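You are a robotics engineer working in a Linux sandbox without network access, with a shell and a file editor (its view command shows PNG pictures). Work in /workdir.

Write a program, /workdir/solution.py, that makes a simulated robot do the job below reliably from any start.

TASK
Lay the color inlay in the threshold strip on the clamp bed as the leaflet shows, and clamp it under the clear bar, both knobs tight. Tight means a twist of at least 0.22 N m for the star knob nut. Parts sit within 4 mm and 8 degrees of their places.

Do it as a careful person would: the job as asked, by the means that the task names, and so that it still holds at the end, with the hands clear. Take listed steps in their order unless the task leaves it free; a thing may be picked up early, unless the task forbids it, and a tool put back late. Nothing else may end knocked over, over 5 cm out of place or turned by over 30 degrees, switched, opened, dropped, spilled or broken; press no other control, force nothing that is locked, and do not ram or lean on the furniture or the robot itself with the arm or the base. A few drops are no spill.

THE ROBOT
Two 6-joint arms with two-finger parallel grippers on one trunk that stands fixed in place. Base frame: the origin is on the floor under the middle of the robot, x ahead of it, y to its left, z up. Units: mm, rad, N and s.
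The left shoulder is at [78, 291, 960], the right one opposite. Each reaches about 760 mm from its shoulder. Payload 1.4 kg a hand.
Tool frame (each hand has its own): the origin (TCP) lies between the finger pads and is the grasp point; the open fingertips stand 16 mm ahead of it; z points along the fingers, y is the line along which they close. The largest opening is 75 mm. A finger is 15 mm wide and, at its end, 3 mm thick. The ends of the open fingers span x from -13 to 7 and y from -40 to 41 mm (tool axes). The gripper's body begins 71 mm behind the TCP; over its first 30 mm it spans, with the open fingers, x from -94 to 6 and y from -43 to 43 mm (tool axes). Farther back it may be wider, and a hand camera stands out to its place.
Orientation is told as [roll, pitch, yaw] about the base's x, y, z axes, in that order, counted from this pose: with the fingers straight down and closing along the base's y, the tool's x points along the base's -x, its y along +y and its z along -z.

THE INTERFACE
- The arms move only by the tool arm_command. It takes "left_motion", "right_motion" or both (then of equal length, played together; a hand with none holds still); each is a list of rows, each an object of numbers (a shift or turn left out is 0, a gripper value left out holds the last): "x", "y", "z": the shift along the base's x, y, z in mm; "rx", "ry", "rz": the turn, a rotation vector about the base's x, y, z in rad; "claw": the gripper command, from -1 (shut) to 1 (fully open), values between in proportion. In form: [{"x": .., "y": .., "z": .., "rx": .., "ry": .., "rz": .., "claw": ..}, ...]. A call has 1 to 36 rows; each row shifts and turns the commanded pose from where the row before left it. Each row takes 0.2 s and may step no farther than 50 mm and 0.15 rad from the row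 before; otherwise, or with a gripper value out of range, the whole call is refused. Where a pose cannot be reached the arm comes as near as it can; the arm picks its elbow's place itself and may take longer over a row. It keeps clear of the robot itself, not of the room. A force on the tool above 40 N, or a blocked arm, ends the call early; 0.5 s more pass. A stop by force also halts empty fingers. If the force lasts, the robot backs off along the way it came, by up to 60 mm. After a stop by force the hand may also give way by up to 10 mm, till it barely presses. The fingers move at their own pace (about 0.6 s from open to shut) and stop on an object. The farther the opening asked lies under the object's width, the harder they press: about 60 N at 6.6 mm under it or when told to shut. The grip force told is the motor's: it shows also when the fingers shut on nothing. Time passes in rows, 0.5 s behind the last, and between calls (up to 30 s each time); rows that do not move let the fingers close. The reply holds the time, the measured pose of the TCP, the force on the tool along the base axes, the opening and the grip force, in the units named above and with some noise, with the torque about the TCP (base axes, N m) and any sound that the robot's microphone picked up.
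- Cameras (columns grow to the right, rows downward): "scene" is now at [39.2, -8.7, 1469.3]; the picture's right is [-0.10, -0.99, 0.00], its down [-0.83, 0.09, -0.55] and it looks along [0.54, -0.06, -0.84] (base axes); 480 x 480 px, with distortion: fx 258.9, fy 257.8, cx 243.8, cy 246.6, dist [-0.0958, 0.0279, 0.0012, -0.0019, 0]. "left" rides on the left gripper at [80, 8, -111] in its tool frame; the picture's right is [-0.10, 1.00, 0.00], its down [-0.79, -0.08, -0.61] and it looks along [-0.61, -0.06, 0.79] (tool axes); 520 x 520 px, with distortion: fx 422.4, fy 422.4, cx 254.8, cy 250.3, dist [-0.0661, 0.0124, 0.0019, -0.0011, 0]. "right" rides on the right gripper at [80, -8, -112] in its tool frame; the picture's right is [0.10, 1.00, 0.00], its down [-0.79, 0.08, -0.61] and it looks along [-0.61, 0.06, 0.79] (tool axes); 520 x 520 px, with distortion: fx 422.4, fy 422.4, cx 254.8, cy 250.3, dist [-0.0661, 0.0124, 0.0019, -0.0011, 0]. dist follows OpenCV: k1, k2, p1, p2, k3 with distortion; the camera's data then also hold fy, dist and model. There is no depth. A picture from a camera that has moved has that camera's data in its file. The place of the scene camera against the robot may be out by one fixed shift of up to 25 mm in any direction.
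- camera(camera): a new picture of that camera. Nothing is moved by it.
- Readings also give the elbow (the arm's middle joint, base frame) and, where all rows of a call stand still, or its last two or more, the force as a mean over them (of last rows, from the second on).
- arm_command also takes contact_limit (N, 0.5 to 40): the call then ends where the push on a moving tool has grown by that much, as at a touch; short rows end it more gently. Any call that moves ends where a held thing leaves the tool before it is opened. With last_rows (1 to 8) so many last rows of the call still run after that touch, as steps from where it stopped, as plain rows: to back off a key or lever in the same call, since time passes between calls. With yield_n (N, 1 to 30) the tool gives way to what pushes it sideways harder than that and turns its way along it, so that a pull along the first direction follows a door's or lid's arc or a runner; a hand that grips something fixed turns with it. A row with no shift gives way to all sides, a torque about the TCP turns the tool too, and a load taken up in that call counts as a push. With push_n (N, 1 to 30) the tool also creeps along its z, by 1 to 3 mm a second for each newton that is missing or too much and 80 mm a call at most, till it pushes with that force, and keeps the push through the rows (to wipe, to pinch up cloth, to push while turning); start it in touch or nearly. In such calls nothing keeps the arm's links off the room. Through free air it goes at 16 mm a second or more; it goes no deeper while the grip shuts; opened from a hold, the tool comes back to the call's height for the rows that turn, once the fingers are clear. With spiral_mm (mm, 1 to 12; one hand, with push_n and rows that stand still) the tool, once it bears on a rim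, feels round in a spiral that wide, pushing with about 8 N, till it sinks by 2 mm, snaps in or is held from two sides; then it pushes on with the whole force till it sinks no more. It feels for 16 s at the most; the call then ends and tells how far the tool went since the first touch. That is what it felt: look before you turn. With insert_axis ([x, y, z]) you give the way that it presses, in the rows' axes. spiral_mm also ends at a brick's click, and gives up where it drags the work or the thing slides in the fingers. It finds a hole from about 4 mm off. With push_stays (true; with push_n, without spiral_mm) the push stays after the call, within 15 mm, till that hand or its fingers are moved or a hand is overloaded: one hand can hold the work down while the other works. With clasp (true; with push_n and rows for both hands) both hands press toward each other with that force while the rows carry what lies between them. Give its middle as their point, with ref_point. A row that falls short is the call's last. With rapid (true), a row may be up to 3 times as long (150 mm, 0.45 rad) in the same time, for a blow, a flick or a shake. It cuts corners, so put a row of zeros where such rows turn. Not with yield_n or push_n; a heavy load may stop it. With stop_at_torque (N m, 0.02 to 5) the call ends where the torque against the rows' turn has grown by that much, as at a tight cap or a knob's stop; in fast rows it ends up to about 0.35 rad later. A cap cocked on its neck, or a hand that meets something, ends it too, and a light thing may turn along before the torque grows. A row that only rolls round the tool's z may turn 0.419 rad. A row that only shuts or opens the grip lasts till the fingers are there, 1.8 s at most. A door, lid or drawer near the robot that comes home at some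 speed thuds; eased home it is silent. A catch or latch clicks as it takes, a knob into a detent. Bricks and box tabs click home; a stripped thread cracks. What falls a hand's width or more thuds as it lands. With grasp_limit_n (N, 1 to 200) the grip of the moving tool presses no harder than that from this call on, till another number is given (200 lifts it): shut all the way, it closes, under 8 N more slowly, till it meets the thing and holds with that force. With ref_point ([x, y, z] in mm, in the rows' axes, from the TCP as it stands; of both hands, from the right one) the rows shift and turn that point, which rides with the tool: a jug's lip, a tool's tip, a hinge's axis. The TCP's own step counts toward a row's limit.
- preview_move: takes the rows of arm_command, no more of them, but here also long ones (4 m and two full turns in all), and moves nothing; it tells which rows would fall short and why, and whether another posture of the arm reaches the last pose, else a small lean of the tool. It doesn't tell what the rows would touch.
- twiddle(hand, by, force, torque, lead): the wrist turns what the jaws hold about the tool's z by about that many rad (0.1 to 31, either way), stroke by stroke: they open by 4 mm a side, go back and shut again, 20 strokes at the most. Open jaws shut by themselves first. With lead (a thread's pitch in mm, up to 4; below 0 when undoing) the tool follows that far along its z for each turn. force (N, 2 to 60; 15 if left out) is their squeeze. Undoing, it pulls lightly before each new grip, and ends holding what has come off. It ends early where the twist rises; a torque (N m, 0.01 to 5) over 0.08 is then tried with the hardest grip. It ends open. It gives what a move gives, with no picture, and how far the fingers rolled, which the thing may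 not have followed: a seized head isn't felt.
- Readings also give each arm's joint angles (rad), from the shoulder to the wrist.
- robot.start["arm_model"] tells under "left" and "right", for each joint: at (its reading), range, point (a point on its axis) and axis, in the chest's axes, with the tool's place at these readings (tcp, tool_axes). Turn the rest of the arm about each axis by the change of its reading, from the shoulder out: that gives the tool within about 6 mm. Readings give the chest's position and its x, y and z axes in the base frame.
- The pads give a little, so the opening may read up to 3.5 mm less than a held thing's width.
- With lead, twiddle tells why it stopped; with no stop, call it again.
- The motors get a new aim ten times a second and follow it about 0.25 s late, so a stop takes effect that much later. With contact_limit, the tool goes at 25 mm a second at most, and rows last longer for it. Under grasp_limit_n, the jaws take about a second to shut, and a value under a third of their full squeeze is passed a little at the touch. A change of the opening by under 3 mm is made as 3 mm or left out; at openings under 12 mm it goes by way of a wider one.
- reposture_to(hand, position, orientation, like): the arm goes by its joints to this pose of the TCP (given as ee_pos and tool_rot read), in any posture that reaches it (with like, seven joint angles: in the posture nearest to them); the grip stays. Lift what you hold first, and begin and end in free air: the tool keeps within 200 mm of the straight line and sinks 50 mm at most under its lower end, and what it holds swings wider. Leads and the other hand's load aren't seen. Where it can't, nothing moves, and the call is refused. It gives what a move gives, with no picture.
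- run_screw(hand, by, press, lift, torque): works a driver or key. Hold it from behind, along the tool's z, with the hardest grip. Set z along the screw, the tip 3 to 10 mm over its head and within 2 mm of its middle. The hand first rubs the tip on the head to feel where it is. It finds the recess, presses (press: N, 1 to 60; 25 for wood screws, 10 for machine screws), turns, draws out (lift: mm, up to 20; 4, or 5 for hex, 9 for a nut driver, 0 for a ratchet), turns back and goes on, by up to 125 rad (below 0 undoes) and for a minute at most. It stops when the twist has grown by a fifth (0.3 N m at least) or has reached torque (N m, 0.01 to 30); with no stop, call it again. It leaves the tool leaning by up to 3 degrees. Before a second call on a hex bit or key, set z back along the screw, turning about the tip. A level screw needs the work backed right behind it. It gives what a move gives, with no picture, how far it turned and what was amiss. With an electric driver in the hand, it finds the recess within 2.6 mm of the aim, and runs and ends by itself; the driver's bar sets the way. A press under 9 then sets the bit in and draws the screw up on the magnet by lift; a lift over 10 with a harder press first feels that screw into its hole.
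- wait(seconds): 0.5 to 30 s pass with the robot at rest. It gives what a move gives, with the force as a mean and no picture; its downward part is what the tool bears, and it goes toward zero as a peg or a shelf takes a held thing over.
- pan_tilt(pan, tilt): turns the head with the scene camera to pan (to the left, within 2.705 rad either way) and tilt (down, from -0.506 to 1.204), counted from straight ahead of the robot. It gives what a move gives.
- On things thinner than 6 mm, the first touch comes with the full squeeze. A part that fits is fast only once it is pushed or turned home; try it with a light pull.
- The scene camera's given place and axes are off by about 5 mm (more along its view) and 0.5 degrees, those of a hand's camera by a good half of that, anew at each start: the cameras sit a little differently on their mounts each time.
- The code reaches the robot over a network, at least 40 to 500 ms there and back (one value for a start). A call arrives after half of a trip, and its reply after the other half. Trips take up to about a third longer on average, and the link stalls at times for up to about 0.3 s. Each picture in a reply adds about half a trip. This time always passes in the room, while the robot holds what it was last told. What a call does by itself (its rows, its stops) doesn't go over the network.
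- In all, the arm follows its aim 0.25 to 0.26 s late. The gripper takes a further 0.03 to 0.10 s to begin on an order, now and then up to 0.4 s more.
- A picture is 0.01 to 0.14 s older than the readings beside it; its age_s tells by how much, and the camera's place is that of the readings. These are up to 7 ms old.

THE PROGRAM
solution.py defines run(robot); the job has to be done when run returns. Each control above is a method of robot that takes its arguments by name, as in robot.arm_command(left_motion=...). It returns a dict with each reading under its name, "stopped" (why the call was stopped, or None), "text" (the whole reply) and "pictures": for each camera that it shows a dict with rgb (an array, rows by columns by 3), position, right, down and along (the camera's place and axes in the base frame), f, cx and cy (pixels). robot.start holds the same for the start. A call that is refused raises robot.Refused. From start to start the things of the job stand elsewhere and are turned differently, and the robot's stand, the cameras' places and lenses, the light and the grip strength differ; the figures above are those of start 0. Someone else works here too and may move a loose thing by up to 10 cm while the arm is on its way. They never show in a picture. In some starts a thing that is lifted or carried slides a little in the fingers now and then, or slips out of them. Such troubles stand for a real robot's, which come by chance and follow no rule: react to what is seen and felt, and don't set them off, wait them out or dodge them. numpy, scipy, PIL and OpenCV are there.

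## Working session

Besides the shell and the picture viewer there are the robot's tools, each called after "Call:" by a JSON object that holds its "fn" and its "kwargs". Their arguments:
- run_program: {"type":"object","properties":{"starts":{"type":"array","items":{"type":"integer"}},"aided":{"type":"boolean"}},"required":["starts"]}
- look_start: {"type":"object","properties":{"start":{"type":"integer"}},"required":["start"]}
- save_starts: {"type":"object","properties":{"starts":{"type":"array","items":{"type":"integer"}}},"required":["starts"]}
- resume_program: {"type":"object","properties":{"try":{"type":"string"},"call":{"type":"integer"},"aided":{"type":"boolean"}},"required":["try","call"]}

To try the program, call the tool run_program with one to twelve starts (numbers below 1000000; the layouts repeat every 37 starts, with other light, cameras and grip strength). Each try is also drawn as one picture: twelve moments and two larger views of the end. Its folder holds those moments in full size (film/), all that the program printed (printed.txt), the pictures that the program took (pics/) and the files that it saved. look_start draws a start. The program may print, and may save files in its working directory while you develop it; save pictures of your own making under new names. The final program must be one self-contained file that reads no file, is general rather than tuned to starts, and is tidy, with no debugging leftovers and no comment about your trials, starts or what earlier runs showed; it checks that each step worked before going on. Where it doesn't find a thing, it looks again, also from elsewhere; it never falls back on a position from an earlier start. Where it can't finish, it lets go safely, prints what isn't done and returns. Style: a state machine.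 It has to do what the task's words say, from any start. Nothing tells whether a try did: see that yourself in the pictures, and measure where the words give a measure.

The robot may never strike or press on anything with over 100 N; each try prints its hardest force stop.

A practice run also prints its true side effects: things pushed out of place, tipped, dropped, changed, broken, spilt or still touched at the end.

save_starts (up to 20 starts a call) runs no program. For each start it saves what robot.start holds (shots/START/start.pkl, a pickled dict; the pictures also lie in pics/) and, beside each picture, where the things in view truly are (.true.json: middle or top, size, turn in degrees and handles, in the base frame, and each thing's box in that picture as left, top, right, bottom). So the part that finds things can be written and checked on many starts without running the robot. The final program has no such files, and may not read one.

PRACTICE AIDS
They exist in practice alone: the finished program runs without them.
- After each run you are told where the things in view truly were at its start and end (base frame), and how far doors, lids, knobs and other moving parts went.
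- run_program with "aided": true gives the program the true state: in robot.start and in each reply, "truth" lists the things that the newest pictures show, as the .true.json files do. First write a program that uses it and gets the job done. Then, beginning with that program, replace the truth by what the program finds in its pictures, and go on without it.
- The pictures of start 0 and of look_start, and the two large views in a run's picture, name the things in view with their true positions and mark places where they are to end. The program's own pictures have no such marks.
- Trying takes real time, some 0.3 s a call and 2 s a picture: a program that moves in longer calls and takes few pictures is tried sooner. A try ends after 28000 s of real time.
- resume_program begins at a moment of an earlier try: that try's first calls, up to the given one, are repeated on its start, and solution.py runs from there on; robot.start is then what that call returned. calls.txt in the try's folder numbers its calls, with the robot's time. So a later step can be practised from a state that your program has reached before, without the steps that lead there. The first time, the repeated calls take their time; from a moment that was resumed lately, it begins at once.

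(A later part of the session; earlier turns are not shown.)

```bash
cd /workdir && cat src/60_bench.py
```

```text
# ----------------------------------------------------------------- the bench

PARKED = np.array([-0.85, 0.08, 1.65, 1.35, math.pi / 2, -0.5])
FIRST_LOOKS = [((0, -20, 10), 430, 0, 0.3), ((0, -100, 10), 260, -1.2, 0.2), ((0, -100, 10), 250, 1.6, 0.5),
               ((-130, -40, 0), 380, 0, 0), ((130, -70, 0), 380, 0, 0.3), ((-110, -330, 0), 380, 0, 0),
               ((60, -330, 0), 380, 0, 0.1)]
SIGHT_LINE = unit([0.0, -0.28, 1.0])
TABLE_TOP = Solid(box(3000, 3000, -100, TABLE), 1e3)
LEAFLET = Solid([(x, y, z) for x, z in ((229, -60), (290, 280), (500, 280), (500, -60)) for y in (-330, 330)], 1e3)
TUB = Solid(np.add(box(240, 200, TABLE, 70), (175, 558, 0)), 1e3)
BED_SIDES = Solid(box(96, 344, -50, 50), 1e3)
STUD_ROOM = [Solid(np.add(box(12, 12, 0, STUD_TOP), (0, y, 0)), 1e3) for y in (STUD_PLACE, -STUD_PLACE)]
FIXED = [(solid, np.eye(4)) for solid in (TABLE_TOP, LEAFLET, TUB, BOARD, BED, *STUD_ROOM)]


def finger_points(opening):
    points = []
    for z in (FINGER_LENGTH, 12, 6, 0, -7, -15, -25, -36, -47, -54, -70):
        far = np.interp(z, (-54, -47, -36, 12.4, FINGER_LENGTH), (-93, -70, -52, -7.5, -6.5))
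        thick = np.interp(z, (-54, -12, 13, FINGER_LENGTH), (25, 7.6, 3.3, 2.6))
        points += [(x, y, z) for x in np.linspace(far, FINGER_EDGE, int((FINGER_EDGE - far) / 9) + 2) for y in (0, thick)]
    return np.vstack(both_fingers(points, opening))


def hand_points(arm, opening):
    """Points on the hand's surface, in the tool frame."""
    body = np.stack(grid(np.linspace(-94, 6, 10), np.linspace(-43, 43, 9), [-71]), axis=1)
    back = np.stack(grid([-95, -44, 7], [-43, 0, 43], [-95]), axis=1)
    wrist = np.stack(grid([-74, -44, -14], [-30, 0, 30], [-120, -145, -170, -200]), axis=1)
    camera = apply(arm.mount, np.stack(grid([-15, 0, 15], [-15, 0, 15], [2, -25]), axis=1))
    return np.vstack([finger_points(opening), body, back, wrist, camera, between((0, 0, -119), (60, 0, -119), (0, 0.5, 1))])


def clearance(poses, points, obstacles):
    """For each pose of a cloud of points, its least distance from the obstacles."""
    placed = [(apply(T, solid.corners), solid.planes @ inverse(T), solid.fillet) for solid, T in obstacles]

    def least_gaps(some):
        cloud, least = apply(some, points), np.full(len(some), 60.0)
        low, high = cloud.min(axis=(0, 1)) - 60, cloud.max(axis=(0, 1)) + 60
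        for corners, planes, fillet in placed:
            if np.all(corners.max(axis=0) > low) and np.all(corners.min(axis=0) < high):
                gaps = (planes[:, :3] @ cloud.reshape(-1, 3).T + planes[:, 3:]).max(axis=0) - fillet
                least = np.minimum(least, gaps.reshape(len(some), -1).min(axis=1))
        return least

    return in_batches(least_gaps, poses, 2 + 30000 // len(points))


def drooping(in_hand, points):
    """Points of a held thing, its longer end sunk as far as it may come to hang in a grip off its middle."""
    grip = inverse(in_hand)[0, 3]
    return points - np.outer(0.003 * np.maximum(grip * (grip - points[:, 0]), 0), UP)


def redness(colour):
    return np.log((colour[..., 0] + 4) / (colour[..., 1] + 4))


def warmth(colour):
    return np.log((colour[..., 0] + 4) / (colour[..., 2] + 4))


class Bench:
    """The board with its bed and loose things, as far as they are known, and the arms over it."""

    def __init__(self, robot):
        self.robot = robot
        self.arms = [Arm(robot, "left"), Arm(robot, "right")]
        self.things = [Thing(kind) for kind in (STRIP, *PIECES, *PIECES, BAR, KNOB, KNOB)]
        self.bed_redness, self.light = {}, {}

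    def all_of(self, kind):
        return [thing for thing in self.things if thing.kind is kind]

    def inlaid(self):
        return [thing for thing in self.things if thing.laid and thing.kind in PIECES]

    def bodies(self, without=()):
        return [(solid, thing.T) for thing in self.things for solid in thing.kind.solids
                if thing.T is not None and thing not in without]

    def obstacles(self, without=()):
        return FIXED + self.bodies(without)

    def fixture_outline(self, camera):
        least_red = self.bed_redness[camera]

        def bed(inside, outside):
            red = redness(inside)
            return logistic(15 * (red - least_red)) * logistic(20 * (red - redness(outside) - 0.12))

        def board(inside, outside):
            return logistic(25 * (warmth(inside) - warmth(outside) - 0.12)) * logistic(15 * (least_red - redness(inside)))

        def outline(view, eye, reach):
            parts = [(BED, bed, 1.5), (BOARD, board, 3.0)]
            if reach < 5 and np.linalg.norm(eye) < 450:
                parts += [(solid, None, 1.5) for solid in PINS + STUDS]
            covers = self.covers()
            for solid, likeness, margin in parts:
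                points, tangents, out = edge_points(solid, eye)
                keep = view.is_free(view.project(points))
                others = [cover for cover in covers if cover[0] is not solid and (likeness or cover[0] is not BED)]
                keep[keep] = unhidden(points[keep], eye, others, margin, margin + 2)
                yield points[keep], tangents[keep], out[keep], likeness

        return outline

    def search_bed(self, view, camera, T, doubt):
        """Finds the bed from afar as the red patch of the right shape."""
        red = redness(cv2.blur(view.image, (3, 3))) * (view.image[..., 0] > 60)
        found = []
        for least_red in (0.22, 0.28, 0.34, 0.40, 0.46, 0.52):
            for blob in blobs(view, red > least_red, 600)[:3]:
                start = T
                if camera == "scene":
                    start = pose(view.on_level([blob.middle], BOARD_HEIGHT)[0], T[:3, :3])
                rough, cost = blob.fit(BED.corners * 1.01, start, doubt)
                if cost < 60:
                    self.bed_redness[camera] = float(np.median(red[blob.mask > 0])) - 0.13
                    fit = fit_edges([view], rough, self.fixture_outline(camera), doubt, (6, 4, 2, 2), start)
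                    found.append((fit.count, self.bed_redness[camera], fit))
        if not found or max(f[0] for f in found) < 80:
            return None
        _, self.bed_redness[camera], fit = max(found, key=lambda f: f[0])
        return fit

    def find_bed(self):
        """Places the robot against the bench with the head's camera."""
        for head in (None, (0.0, 0.95), (0.35, 0.9), (-0.35, 0.9), (0.0, 0.7)):
            if head:
                self.robot.pan_tilt(pan=head[0], tilt=head[1])
            view = View(self.robot.camera(camera="scene")["pictures"]["scene"])
            record(view, "scene")  #dbg
            fit = self.search_bed(view, "scene", np.eye(4), spread(40, 40, 15, 0.012, 0.012, 0.15))
            if fit and fit.share > 0.65:
                log("bed", fit.T[:3, 3], np.degrees(heading(fit.T)), fit.share, fit.count, self.bed_redness)  #dbg
                place = pose([*fit.T[:2, 3], (fit.T[2, 3] + BOARD_HEIGHT) / 2], rot_z(heading(fit.T)))
                for arm in self.arms:
                    arm.model = Calibration(arm.side, inverse(place))
                return
        raise Setback("the clamp bed is not in sight")

    def survey(self):
        """Teaches each arm where it truly is, and finds the loose things."""
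        for arm in self.arms:
            mount, share = find_mount(arm, self.robot.start["pictures"][arm.name])
            if share > 0.4:
                arm.mount = mount
            start = arm.q
            arm.sweep(lambda shares: between(start, PARKED, shares))
        self.find_bed()
        views = []
        for arm in self.arms:
            for (x, y, z), away, yaw, slant in FIRST_LOOKS:
                view = self.look_at(arm, (x, y * arm.side, z), away, yaw * arm.side, slant)
                if view is not None:
                    self.notice(view)
                    views.append(view)
        for kind in (STRIP, BAR):
            self.all_of(kind)[0].T = match_slab([view for view in views if view.wood is not None], kind, self.covers())
        self.search(self.things, None, views, rounds=1)

    def look(self, arm):
        """A picture from the hand, its place pinned down by the bed and board where they show."""
        view = View(self.robot.camera(camera=arm.name)["pictures"][arm.name])
        arm.model.last_miss = np.eye(4)
        hide_fingers(view, arm)
        view.T = arm.tool @ arm.mount
        self.carry(arm)
        to_origin = np.eye(6)
        to_origin[:3, 3:] = np.cross(np.eye(3), arm.tool[:3, 3])
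        doubt = 2 * to_origin @ arm.model.doubt(arm.q) @ to_origin.T
        if arm.name in self.bed_redness:
            fit = self.follow_bed(view, arm.name, doubt)
        else:
            fit = self.search_bed(view, arm.name, np.eye(4), doubt)
        view.pinned = fit is not None and fit.count >= 25 and fit.share > 0.55
        before = arm.tool  #dbg
        if view.pinned:
            view.T = inverse(fit.T) @ view.T
            arm.model.learn(arm.q, view.T @ inverse(arm.mount), to_origin.T @ fit.information @ to_origin)
            self.carry(arm)
        self.weigh_light(view, arm.name)
        log("look", len(VIEWS), arm.name, fit and (round(fit.share, 2), fit.count), "at", arm.tool[:3, 3], "moved", show(offset(arm.tool, before)))  #dbg
        record(view, arm.name, arm)  #dbg
        return view

    def covers(self, without=()):
        return [(solid, np.eye(4)) for solid in (BED, *STUDS)] + self.bodies(without)

    def in_sight(self, view, points, without=()):
        seen = view.is_free(view.project(points))
        seen[seen] = unhidden(points[seen], view.T[:3, 3], self.covers(without), 2.0, 0.0)
        return seen

    def weigh_light(self, view, camera):
        """Takes the board's wood as the picture's measure of colour, or else that of the last picture."""
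        pixels = view.project(BARE_WOOD[self.in_sight(view, BARE_WOOD)])
        if len(pixels) > 25:
            wood = view.sample(pixels[None])[0]
            self.light[camera] = (np.median(hues(wood), axis=0), np.percentile(hues(wood) @ TINT, 30),
                                  0.94 * np.percentile(wood[:, 0], 95))
        view.wood, view.untinted, view.glare = self.light.get(camera, (None, 0.0, 255.0))

    def follow_bed(self, view, camera, doubt):
        """Finds the bed and the board near where the arm's model puts them."""
        point = view.on_level([(view.size[0] / 2, 150)], 0)[0]
        J = np.c_[np.eye(3), -np.cross(np.eye(3), point)]
        pixels = math.sqrt(np.trace(J @ doubt @ J.T)) * view.focal[0] / np.linalg.norm(point - view.T[:3, 3])
        fits = []
        for widen in (1, 2.5):
            reaches = narrowing(min(50, widen * max(10, 2 * pixels)))
            fits.append(fit_edges([view], np.eye(4), self.fixture_outline(camera), doubt * widen ** 2, reaches))
            if fits[0].share > 0.85:
                break
        return fits[-1] if fits[-1].share > fits[0].share + 0.04 else fits[0]

    @staticmethod
    def carry(arm):
        if arm.held:
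            arm.held.T = arm.tool @ arm.in_hand

    def moving_points(self, arm, opening=None):
        points = hand_points(arm, arm.opening if opening is None else opening)
        if arm.held:
            surface = arm.held.kind.surface
            points = np.vstack([points, apply(arm.in_hand, surface), apply(arm.in_hand, drooping(arm.in_hand, surface))])
        return points

    @staticmethod
    def hull(arm, margin):
        """An obstacle round the arm, from its hand to its shoulder."""
        points = [*apply(arm.tool, hand_points(arm, arm.opening)), apply(arm.model.base, shoulder(arm.side))]
        return Solid(points, 1e3, fillet=margin), np.eye(4)

    def travel(self, arm, T, opening=None, step=42.0):
        """Goes to T through free air, by the joints, lifting the shoulder as far as things require."""
        start, end = arm.aim, arm.joints(T)
        points, obstacles = self.moving_points(arm), self.obstacles([arm.held]) + [self.hull(self.other(arm), 10)]

        def joints(shares, lift):
            q = between(start, end + arm.lag.sag * bool(arm.held), logistic(9 * (shares - 0.5)) * 1.0225 - 0.01125 if lift else shares)
            q[:, 1] -= lift * np.sin(math.pi * shares) ** 0.7
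            return q

        shares, ways = np.linspace(0, 1, 25), []
        for lift in (0, 0.06, 0.12, 0.2, 0.3, 0.45):
            room = clearance(arm.model.tool(joints(shares, lift)), points, obstacles)
            wanted = np.minimum(22, np.minimum(room[0] + 90 * shares, room[-1] + 90 * (1 - shares)) - 4)
            ways.append((min(0, (room - wanted).min()), -lift))
            if ways[-1][0] == 0:
                break
        lift = -max(ways)[1]
        arm.sweep(lambda shares: joints(np.clip(shares, 0, 1), lift), step, opening)
        self.carry(arm)

    def park(self, arm):
        if abs(arm.q - PARKED).max() > 0.1:
            self.travel(arm, arm.model.tool(PARKED))

    def use(self, arm):
        """Clears the bench of the other arm."""
        self.park(self.other(arm))

    def other(self, arm):
        return self.arms[arm is self.arms[0]]

    def vantage(self, arm, point, away, yaw=None, slant=0.0, busy=None):
        """A pose from which the hand's camera has the point in sight, clear of a busy hand; or None."""
        yaws, leans, ranges = grid(degrees(-180, 170, 10), degrees(-45, 30, 7.5), away * np.array([1, 1.2, 1.45]))
        R = attitude(yaws, leans)
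        sight = R @ arm.mount[:3, :3] @ SIGHT_LINE
        eyes = point - ranges[:, None] * sight
        poses = pose(eyes - R @ arm.mount[:3, 3], R)
        q, usable = arm.model.joints(poses)
        cost = 2 * abs(np.arccos(-sight[:, 2]) - slant) + 3 * (ranges / away - 1)
        cost += 0.25 * np.linalg.norm(q - arm.q, axis=1) if yaw is None else abs(wrap(yaws - yaw))
        points, obstacles = self.moving_points(arm), self.obstacles([arm.held])
        if busy:
            hand = apply(busy.tool, hand_points(busy, busy.opening)[len(finger_points(0)):])
            usable &= ~Solid(hand, 1e3).hides(point, eyes, 15)
            cost += 1.5 * abs(sight @ np.cross(UP, busy.tool[:3, 1]))
            obstacles.append(self.hull(busy, 45))
        for some in np.array_split(np.argsort(cost + 1e3 * ~usable)[:usable.sum()], 1 + usable.sum() // 40):
            if len(some) and len(clear := some[clearance(poses[some], points, obstacles) > 25]):
                return poses[clear[0]]
        return None

    def look_at(self, arm, point, away, yaw=None, slant=0.0):
        T = self.vantage(arm, np.array(point, float), away, yaw, slant)
        if T is None:
            return None
        self.use(arm)
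        self.travel(arm, T)
        return self.look(arm)

    def notice(self, view, wanted=None):
        """Brings the small loose parts up to date with a picture; the wanted one is measured anew."""
        if view.wood is None:
            return
        spots, eye = seeds(view), view.T[:3, 3]
        loose = [thing for thing in self.things if not thing.kind.long and not thing.laid
                 and thing not in (arm.held for arm in self.arms)]

        def shows_at(thing, colour, pixel, within):
            body = [(solid, thing.T) for solid in thing.kind.solids]
            return thing.kind.colour == colour and not unhidden(view.on_level([pixel], TABLE), eye, body, within, 0.0)[0]

        def is_known(colour, pixel):
            return any(shows_at(thing, colour, pixel, 1) for thing in self.things if thing.T is not None)

        for thing in (thing for thing in loose if thing.T is not None):
            plain = unit(eye - thing.middle)[2] > 0.6 and self.shows_whole(view, thing.kind, thing.T, [thing])
            if thing is wanted or plain and not any(shows_at(thing, *spot, 15) for spot in spots):
                thing.forget()
        moved = [thing for thing in loose if thing.T is None and thing.last_place is not None]
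        spots += [(thing.kind.colour, pixel) for thing in moved if view.is_free(pixel := view.project(thing.last_place + 5 * UP))]
        for on_board in (True, False):
            missing = [thing for thing in loose if thing.T is None]
            found = [self.identify(view, colour, pixel, on_board, alike) for colour, pixel in spots
                     if (alike := [thing for thing in missing if thing.kind.colour == colour]) and not is_known(colour, pixel)
                     and self.in_sight(view, view.on_level([pixel], 6))[0] == on_board]
            for _, kind, T in sorted(filter(None, found), key=lambda match: -match[0]):
                middle, alike = apply(T, kind.middle), [thing for thing in missing if thing.T is None and thing.kind is kind]
                if alike and not is_known(kind.colour, view.project(middle)):
                    thing = min(alike, key=lambda thing: np.linalg.norm(thing.last_place - middle) if thing in moved else 150)
                    thing.T = T
                    log("  found", kind.name, _, thing.middle, np.degrees(heading(T)), np.degrees(tilt(T)))  #dbg

    def identify(self, view, colour, pixel, on_board, missing):
        """The worth, kind and pose of what shows at the pixel, or None. Only a thing that has been moved can be on the bed."""
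        found = []
        by_bed = clearance(pose(view.on_level([pixel], 25)[0]), np.zeros((1, 3)), [(BED, np.eye(4))]) < 20
        for kind in (kind for kind in (*PIECES, KNOB) if kind.colour == colour):
            if on_board:
                worth, share, T = match(view, kind, pixel)
                found.append((worth + 1.5, kind, T, worth > 5 and share > 0.62 and self.shows_whole(view, kind, T)))
            if by_bed and any(thing.kind is kind and thing.last_place is not None for thing in missing):
                relief = Relief([(BED, np.eye(4)), *self.bodies([thing for thing in self.things if not thing.laid])])
                worth, share, T = match_perched(view, kind, pixel, relief, self.covers())
                found.append((worth, kind, T, worth > 8 and share > 0.72 and self.shows_whole(view, kind, T, self.things)))
        *best, sure = max(found, key=lambda match: match[0], default=[False])
        return best if sure else None

    def shows_whole(self, view, kind, T, without=()):
        near = np.linalg.norm(T[:3, 3] - view.T[:3, 3]) < 500
        return near and self.in_sight(view, apply(T, kind.surface), without).mean() > 0.9

    def search(self, things, near=None, views=(), rounds=3):
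        """Looks over the bench, outward from near and from ever other sides, till the things are found."""
        views = list(views)
        if near is not None and near[2] > BED_TOP:
            for away, yaw, slant in ((230, 0.0, 0.2), (210, 1.2, 0.5), (210, -1.2, 0.5)):
                if any(thing.T is None and not thing.kind.long for thing in things):
                    if view := self.look_at(self.nearest_arm(near), (*near[:2], BED_TOP + 15), away, yaw, slant):
                        self.notice(view)
        xs, ys = grid(np.arange(-200, 221, 30), np.arange(-480, 481, 30))
        cells = np.c_[xs, ys, 0 * xs + 3.0]
        left_out = [(TUB, np.eye(4))] + [(BED, np.eye(4))] * (near is None)
        cells = cells[clearance(pose(cells), np.zeros((1, 3)), left_out) > 12]
        surround = np.array([(0, 0, 0), (22, 0, 0), (-22, 0, 0), (0, 22, 0), (0, -22, 0)])
        order = np.hypot(*((cells - (near if near is not None else (-20, 0, 0)))[:, :2] * (1, 0.6)).T)
        for away, slant, turn in ((400, 0.15, 0.0), (300, 0.45, 0.9), (260, 0.2, -0.9))[:rounds]:
            unseen, counted = np.ones(len(cells), bool), len(views) if turn else 0
            while True:
                for view in views[counted:]:
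                    free = view.is_free(view.project(cells[:, None] + surround)).all(axis=1)
                    unseen &= ~(free & (np.linalg.norm(cells - view.T[:3, 3], axis=1) < 1.2 * away))
                if len(views) > counted:
                    for thing in things:
                        if thing.T is None and thing.kind.long:
                            thing.T = match_slab([v for v in views[-8:] if v.wood is not None], thing.kind, self.covers())
                counted = len(views)
                if all(thing.T is not None for thing in things):
                    return
                if not unseen.any():
                    break
                first = np.argmin(order + 1e4 * ~unseen)
                group = unseen & (np.linalg.norm(cells - cells[first], axis=1) < 0.3 * away)
                unseen[first] = False
                point = cells[group].mean(axis=0)
                arm = self.nearest_arm(point)
                view = self.look_at(arm, point, away, turn * arm.side, slant)
                if view is not None:
                    self.notice(view)
                    views.append(view)

    def nearest_arm(self, point):
        return min(self.arms, key=lambda arm: np.linalg.norm(apply(arm.model.base, shoulder(arm.side)) - point))
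```

```bash
cd /workdir && cat src/70_plan.py; cat dev/x_bar.py dev/build.sh; cat dev/t_tow.py
```

```text
# ----------------------------------------------------------------- planning grips

LEANS = degrees(-54, 48, 6)
FINGER_PROFILE = np.array([(x, 0, z) for z in np.arange(FINGER_LENGTH, -20, -1.0)
                           for x in np.arange(FINGER_EDGE, np.interp(z, (-36, 12.4, 17), (-51, -7.5, -6.5)) - 0.1, -0.5)])
STROKE, HOVER = math.radians(120), 20.0
STAGE = [np.array((x, y, 0.0)) for x in (-122, -145, -98) for y in range(-180, 181, 45)]

Grips = collections.namedtuple("Grips", "T opening cost fit_to_lay swung")
Plan = collections.namedtuple("Plan", "cost arm T opening swung")


def raised(T, height):
    """A hand's pose backed off square to its closing axis."""
    return shifted(T, height * unit(UP - T[..., :3, 1] * T[..., 2:3, 1]))


def finger_end(lean):
    """The middle of what a leaning finger covers with its last 7 mm, at the height of its lowest point."""
    points = FINGER_PROFILE @ attitude(0, lean).T
    bottom = points[:, 2].min()
    covered = points[points[:, 2] < bottom + 7, 0]
    return (covered.min() + covered.max()) / 2, 0, bottom


FINGER_ENDS = np.array([finger_end(lean) for lean in LEANS])


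def fingertips(R, depth):
    """For each attitude of the shut fingers: the middle of their last few mm, at the height of their lowest point."""
    tips = apply(pose(R=R), finger_points(0.0))
    bottom = tips[..., 2:].min(axis=1)
    touch = tips[..., 2:] < bottom[:, None] + depth
    return np.c_[(tips[..., :2] * touch).sum(axis=1) / touch.sum(axis=1), bottom]


def posture_cost(arm, poses, margin=0.08):
    """Least for postures with the elbow bent, the wrist off its stops and a good view; infinite out of reach."""
    q, reachable = arm.model.joints(poses, margin)
    near_stop = np.maximum(0.25 - np.minimum(q - JOINT_LOW, JOINT_HIGH - q), 0).sum(axis=-1)
    cost = 3 * np.maximum(1.05 - q[..., 2], 0) + 15 * np.maximum(0.85 - q[..., 2], 0) + 2 * np.maximum(q[..., 2] - 2.4, 0) + 3 * near_stop
    grazing = np.maximum(0.7 + poses[..., 2, :3] @ unit(15 * UP - arm.mount[:3, 3]), 0)
    return np.where(reachable, cost + 4 * grazing + 2 * (1 + poses[..., 2, 2]), np.inf)


def grips(thing):
    """Hand poses that close on the thing where it lies, flush with its sides or askew, so that it swings flush."""
    kind, found = thing.kind, []
    cloud = apply(thing.T, kind.rim[::2])

    def widths(levels):
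        local = apply(inverse(levels), cloud)
        return 2 * np.where(abs(local[..., 0]) < 18, abs(local[..., 1]), 0).max(axis=1)

    for jaw in kind.jaws:
        x, y, z = thing.T[:3, :3] @ jaw.axis
        flip, lean, skew, slant, shift, depth = grid((1, -1), range(len(LEANS)), np.radians(jaw.skews),
                                                     np.radians((0, 10, -10, 20, -20)), jaw.shifts, (-1.5, 0.2, 3))
        roll = flip * np.arcsin(np.clip(z, -1, 1)) + slant
        bite = jaw.half_height + depth - 17 * abs(np.sin(slant))
        keep = (abs(roll) < 0.85) & (bite > 3) & ((skew == 0) & (slant == 0) | (shift == 0) | kind.long)
        flip, lean, skew, slant, shift, depth, roll, bite = (a[keep] for a in (flip, lean, skew, slant, shift, depth, roll, bite))
        yaw = np.arctan2(-flip * x, flip * y)
        level = pose(apply(thing.T, jaw.centre + np.outer(shift, (1, 0, 0))), rot_z(yaw + skew) @ rot_x(roll))
        T = level @ pose(-FINGER_ENDS[lean] - np.outer(depth, UP), attitude(0, LEANS[lean]))
        width = in_batches(widths, level, 500)
        cost = 3 * abs(skew) + 4 * abs(slant) + 0.3 * abs(np.minimum(bite, 9.5) - 6.25) + (not jaw.fit_to_lay)
        cost += abs(shift) / 50 + (shift / 48) ** 4
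        fit_to_lay = jaw.fit_to_lay & (abs(slant) < 0.2) & ((skew == 0) | kind.long)
        swung = level @ inverse(pose(level[:, :3, 3], rot_z(yaw) @ rot_x(roll - slant))) @ thing.T
        found.append((T, np.minimum(width + 12, FULL_OPENING), cost, fit_to_lay, swung))
    return Grips(*(np.concatenate(column) for column in zip(*found)))


def hand_room(arm, poses, openings, obstacles):
    """The least distance of the hand from the obstacles, for each pose and its opening."""
    room, openings = np.zeros(len(poses)), np.broadcast_to(np.ceil(np.divide(openings, 3)) * 3, len(poses))
    for opening in np.unique(openings):
        room[openings == opening] = clearance(poses[openings == opening], hand_points(arm, opening), obstacles)
    return room


def room_cost(room, least=0.8):
    return np.where(room > least, 0.5 * np.maximum(2.5 - room, 0), np.inf)


def worst_within(cost, steps):
    """For costs round a circle, along the first axis: the greatest on the way clockwise from each."""
    return np.max([np.roll(cost, k, axis=0) for k in range(steps + 1)], axis=0)


def cheapest(cost, count):
    order = np.argsort(cost)[:count]
    return order[np.isfinite(cost[order])]


class Planner:
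    """Chooses hands and grips that bring a thing to its goal, by way of the board's front if need be."""

    def __init__(self, bench, thing, goal):
        self.bench, self.thing, self.kind, self.goal = bench, thing, thing.kind, goal
        self.goals = goal @ pose(R=rot_z(np.arange(0, math.tau - 0.1, math.radians(15) if self.kind is KNOB else self.kind.period)))
        self.tried, self.onward = [], None

    def laying(self, arm, in_hand):
        """For each pose of the thing in the hand: the cost of laying it down at the goal, and which goal that is.

        A grip that is only planned has to leave some spare for how it will really turn out.
        """
        poses, spare = self.goals[:, None] @ inverse(in_hand), float(arm.held is None)
        cost = posture_cost(arm, poses, 0.04 + 0.06 * spare)
        if self.kind is KNOB:
            cost = np.minimum(worst_within(cost, 8), worst_within(cost, 5) + 2.5)
        cost[~arm.model.joints(shifted(poses, 45 * UP), 0.02 + 0.05 * spare)[1]] = np.inf
        cost[:, abs(inverse(in_hand)[:, 0, 3]) > 100 - 8 * spare] = np.inf
        if self.kind in PIECES:
            cost[:, apply(inverse(in_hand), [HEEL])[:, 0, 2] < 7 + 3 * spare] = np.inf
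        width = 2 * abs(apply(in_hand[0], self.kind.rim)[:, 1]).max() if self.kind is KNOB else 2 * self.kind.corners[:, 1].max()
        neighbours = [thing for thing in self.bench.inlaid() if thing is not self.thing and self.kind in PIECES]
        can = np.isfinite(cost)
        if can.any():
            obstacles = self.bench.obstacles([self.thing, *neighbours])
            cost[can] += room_cost(hand_room(arm, poses[can], min(width, 40 if self.kind is KNOB else 99) + 6, obstacles), spare - 1)
        if neighbours and can.any():
            bodies = [(thing.kind.solids[0], thing.T) for thing in neighbours]
            cost[can] += 0.8 * np.clip(0.5 - clearance(poses[can], finger_points(PIECE_WIDTH - 4), bodies), 0, 2.5)
            cost[can] += room_cost(hand_room(arm, poses[can], PIECE_WIDTH + 6, bodies))
        return cost.min(axis=0), self.goals[cost.argmin(axis=0)]

    def stage_places(self):
        """Free places at the board's front, and the cost of going on from each at each heading."""
        yaws = degrees(0, 345, 15)
        poses = pose(np.array(STAGE)[:, None], rot_z(yaws))
        room = clearance(poses, self.kind.surface + 2 * UP, self.bench.bodies([self.thing]) + [(BED, np.eye(4))])
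        cost = np.where(room > 14, np.maximum(45 - room, 0) / 15, np.inf)
        cost[off_board(apply(poses, self.kind.corners)).max(axis=-1) > -3] = np.inf
        if self.onward is None:
            upright = Thing(self.kind)
            upright.T = np.eye(4)
            options, self.onward = grips(upright), np.full(cost.shape, 8.0)
            use = options.fit_to_lay & (options.T[:, 2, 2] < -0.8) & (options.cost < 1.2)
            for arm in self.bench.arms:
                laying = self.laying(arm, inverse(options.T[use]) @ options.swung[use])[0] + options.cost[use]
                for k in cheapest(laying, 24):
                    self.onward = np.minimum(self.onward, laying[k] + posture_cost(arm, poses @ options.T[use][k]))
        return cost + self.onward

    def staging(self, arm, in_hand):
        """For each pose of the thing in the hand: the cost of putting it down at the front, and the hand's pose for that."""
        places = self.stage_places()
        attitudes = attitude(*grid(degrees(-180, 165, 15), degrees(-42, 42, 14), degrees(-45, 45, 15)))
        best_cost, best_pose = np.full(len(in_hand), np.inf), np.zeros_like(in_hand)
        R = attitudes[:, None] @ in_hand[:, :3, :3]
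        tip = np.arccos(np.clip(R[..., 2, 2], -1, 1))
        righting = rot_exp(unit(np.cross(R[..., 2], UP)) * np.where(tip < 0.2, tip, 0)[..., None])
        R, hand = righting @ R, righting @ attitudes[:, None]
        tip = np.where(tip < 0.2, 0, tip)
        turn = np.rint(np.degrees(np.arctan2(R[..., 1, 0] - R[..., 0, 1], R[..., 0, 0] + R[..., 1, 1])) / 15).astype(int) % 24
        grip = (R @ (inverse(in_hand)[:, :3, 3] - self.kind.middle)[..., None])[..., 0]
        grip[..., 2] -= lowest(R, self.kind.corners - self.kind.middle)
        fall = np.maximum(1.5 - grip[..., 2] - lowest(hand, finger_points(40)), 0)
        grip[..., 2] += fall
        own = 4 * tip + 6 * logistic(10 * (tip - 0.85)) + 0.3 * fall
        for place in cheapest(places.min(axis=1), 6):
            reach = posture_cost(arm, pose(STAGE[place] + 15 * UP, attitudes))
            cost = own + reach[:, None] + places[place][turn]
            for _ in range(3):
                k, n = cost.argmin(axis=0), np.arange(len(in_hand))
                poses = pose(STAGE[place] + grip[k, n], hand[k, n])
                total = cost[k, n] - np.where(np.isfinite(cost[k, n]), reach[k], 0) + posture_cost(arm, poses)
                total += room_cost(hand_room(arm, poses, 45, self.bench.obstacles([self.thing])), 0.2)
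                better = total < best_cost
                best_cost[better], best_pose[better] = total[better], poses[better]
                cost[k, n] = np.inf
        return best_cost, best_pose

    def swing_cost(self, swung):
        """A long thing that swings in the grip may brush the bed's side or the leaflet's foot, but nothing loose."""
        cost = np.where(clearance(swung, self.kind.surface, self.bench.bodies([self.thing])) > 3, 0, np.inf)
        for solid, most in ((BED_SIDES, 8), (LEAFLET, 30)):
            depth = np.maximum(-clearance(swung, self.kind.rim, [(solid, np.eye(4))]), 0)
            cost += np.where(depth < most, depth / 5, np.inf)
        return np.where(abs(swung - self.thing.T).max(axis=(1, 2)) < 0.01, 0, cost)

    def pick(self, hovering=None):
        """The best grip on the thing where it lies, or None; a hand that hovers over it is preferred."""
        options, plans, candidates = grips(self.thing), [], []
        obstacles, in_hand = self.bench.obstacles([self.thing]), inverse(options.T) @ options.swung
        for arm in self.bench.arms:
            margin = 0.03 if arm is hovering else 0.08
            cost = options.cost + posture_cost(arm, options.T, margin)
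            cost[~arm.model.joints(raised(options.T, 45), margin / 2)[1]] = np.inf
            if hovering:
                cost += np.minimum(np.linalg.norm(offset(options.T, arm.tool)[:, 3:], axis=1), 1) if arm is hovering else 1
            for tried in self.tried:
                cost += 2.0 * (np.linalg.norm(offset(options.T, tried) * (0.03, 0.03, 0.03, 1, 1, 1), axis=1) < 0.4)
            some = cheapest(cost, 700)
            if len(some):
                cost[some] += room_cost(hand_room(arm, options.T[some], options.opening[some], obstacles))
                if self.kind.long:
                    cost[some] += self.swing_cost(options.swung[some])
                some = some[cheapest(cost[some], 700)]
                candidates.append((arm, some, cost))
                direct = some[options.fit_to_lay[some]][:250]
                if len(direct):
                    total = cost[direct] + self.laying(arm, in_hand[direct])[0]
                    plans.append((total.min(), arm, direct[total.argmin()]))
        if min([plan[0] for plan in plans], default=np.inf) > 4:
            for arm, some, cost in candidates:
                some = some[:: 1 + len(some) // 90]
                if len(some):
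                    total = 2.5 + cost[some] + self.staging(arm, in_hand[some])[0]
                    plans.append((total.min(), arm, some[total.argmin()]))
        cost, arm, k = min(plans, key=lambda plan: plan[0], default=(np.inf, None, None))
        return Plan(cost, arm, options.T[k], options.opening[k], options.swung[k]) if np.isfinite(cost) else None

# practice only: fetches the bar and nothing else, with its true place logged
def truth_bar(bench):
    r=bench.robot.camera(camera="scene")
    return [(t["centre"],t["yaw"],t["tilt"]) for t in r.get("truth",[]) if t["name"].startswith("clear")]
def _choose(self):
    if self.step is None:
        self.step=Step(BAR,0); self.thing=self.bench.all_of(BAR)[0]; self.planner=Planner(self.bench,self.thing,BAR_PLACE)
    return State.FIND
Job.choose=_choose
_fetch=Job.fetch
def _f(self):
    log("  BAR",self.thing.middle,np.degrees(heading(self.thing.T)),np.degrees(tilt(self.thing.T)),truth_bar(self.bench))
    if self.thing.middle[0]<-60: return State.RETIRE
    return _fetch(self)
Job.fetch=_f
def _lay(self):
    self.worker.put_aside(self.arm,self.planner); return State.RETIRE
Job.lay=_lay
#!/bin/bash
# usage: build.sh final | build.sh [extra files]
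cd /workdir
if [ "$1" = final ]; then cat src/*.py | grep -v '#dbg$' > solution.py; else cat src/*.py dev/debug.py "$@" > solution.py; fi
python3 -c "compile(open('solution.py').read(),'s','exec')" && wc -l solution.py
python3 dev/lint.py
sys_argv=None
import sys; sys.argv=['x','y']
exec(open('/workdir/dev/barmc.py').read())
def rep(tag,b):
    bar=b.all_of(BAR)[0]; t0=time.time(); pl=Planner(b,bar,BAR_PLACE); p=pl.pick(); c=Clasp(b,pl); g=p.cost if p else np.inf
    s=f"{tag} {np.rint(bar.middle)} h{np.degrees(heading(bar.T))%180:.0f} t{np.degrees(tilt(bar.T)):.0f} grip {g:.1f} clasp {c.cost:.1f}"
    if min(g,c.cost)>EASY:
        t1=time.time(); t=Tow(b,bar,min(g,c.cost)>16,[])
        s+=f" | tow {t.cost:.1f}"
        if t.cost<99: s+=f" {t.arm.name[0]} {describe(t.first)} at {np.rint(apply(inverse(t.start),t.point)[0])} {np.rint(t.point)} by {np.rint(t.last[:3,3]+fingertips(t.last[None,:3,:3],1.0)[0]-t.point)} ({time.time()-t1:.1f}s)"
    print(s,flush=True)
if __name__=='__main__':
  for s in range(20):
    b=prep(s)
    if b.all_of(BAR)[0].T is not None: rep((s,BEDS[s]),b)
  b=prep(7); bar=b.all_of(BAR)[0]
  for x,y,h in ((250,-83,80),(220,-78,73),(204,-75,72),(157,-69,91),(169,-26,93),(153,20,90),(165,20,90),(175,20,90),(200,20,90),(200,100,105),(230,20,90),(153,-150,90),(153,170,90)):
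    bar.T=pose((x,y,-12),rot_z(np.radians(h))); rep('table',b)
```

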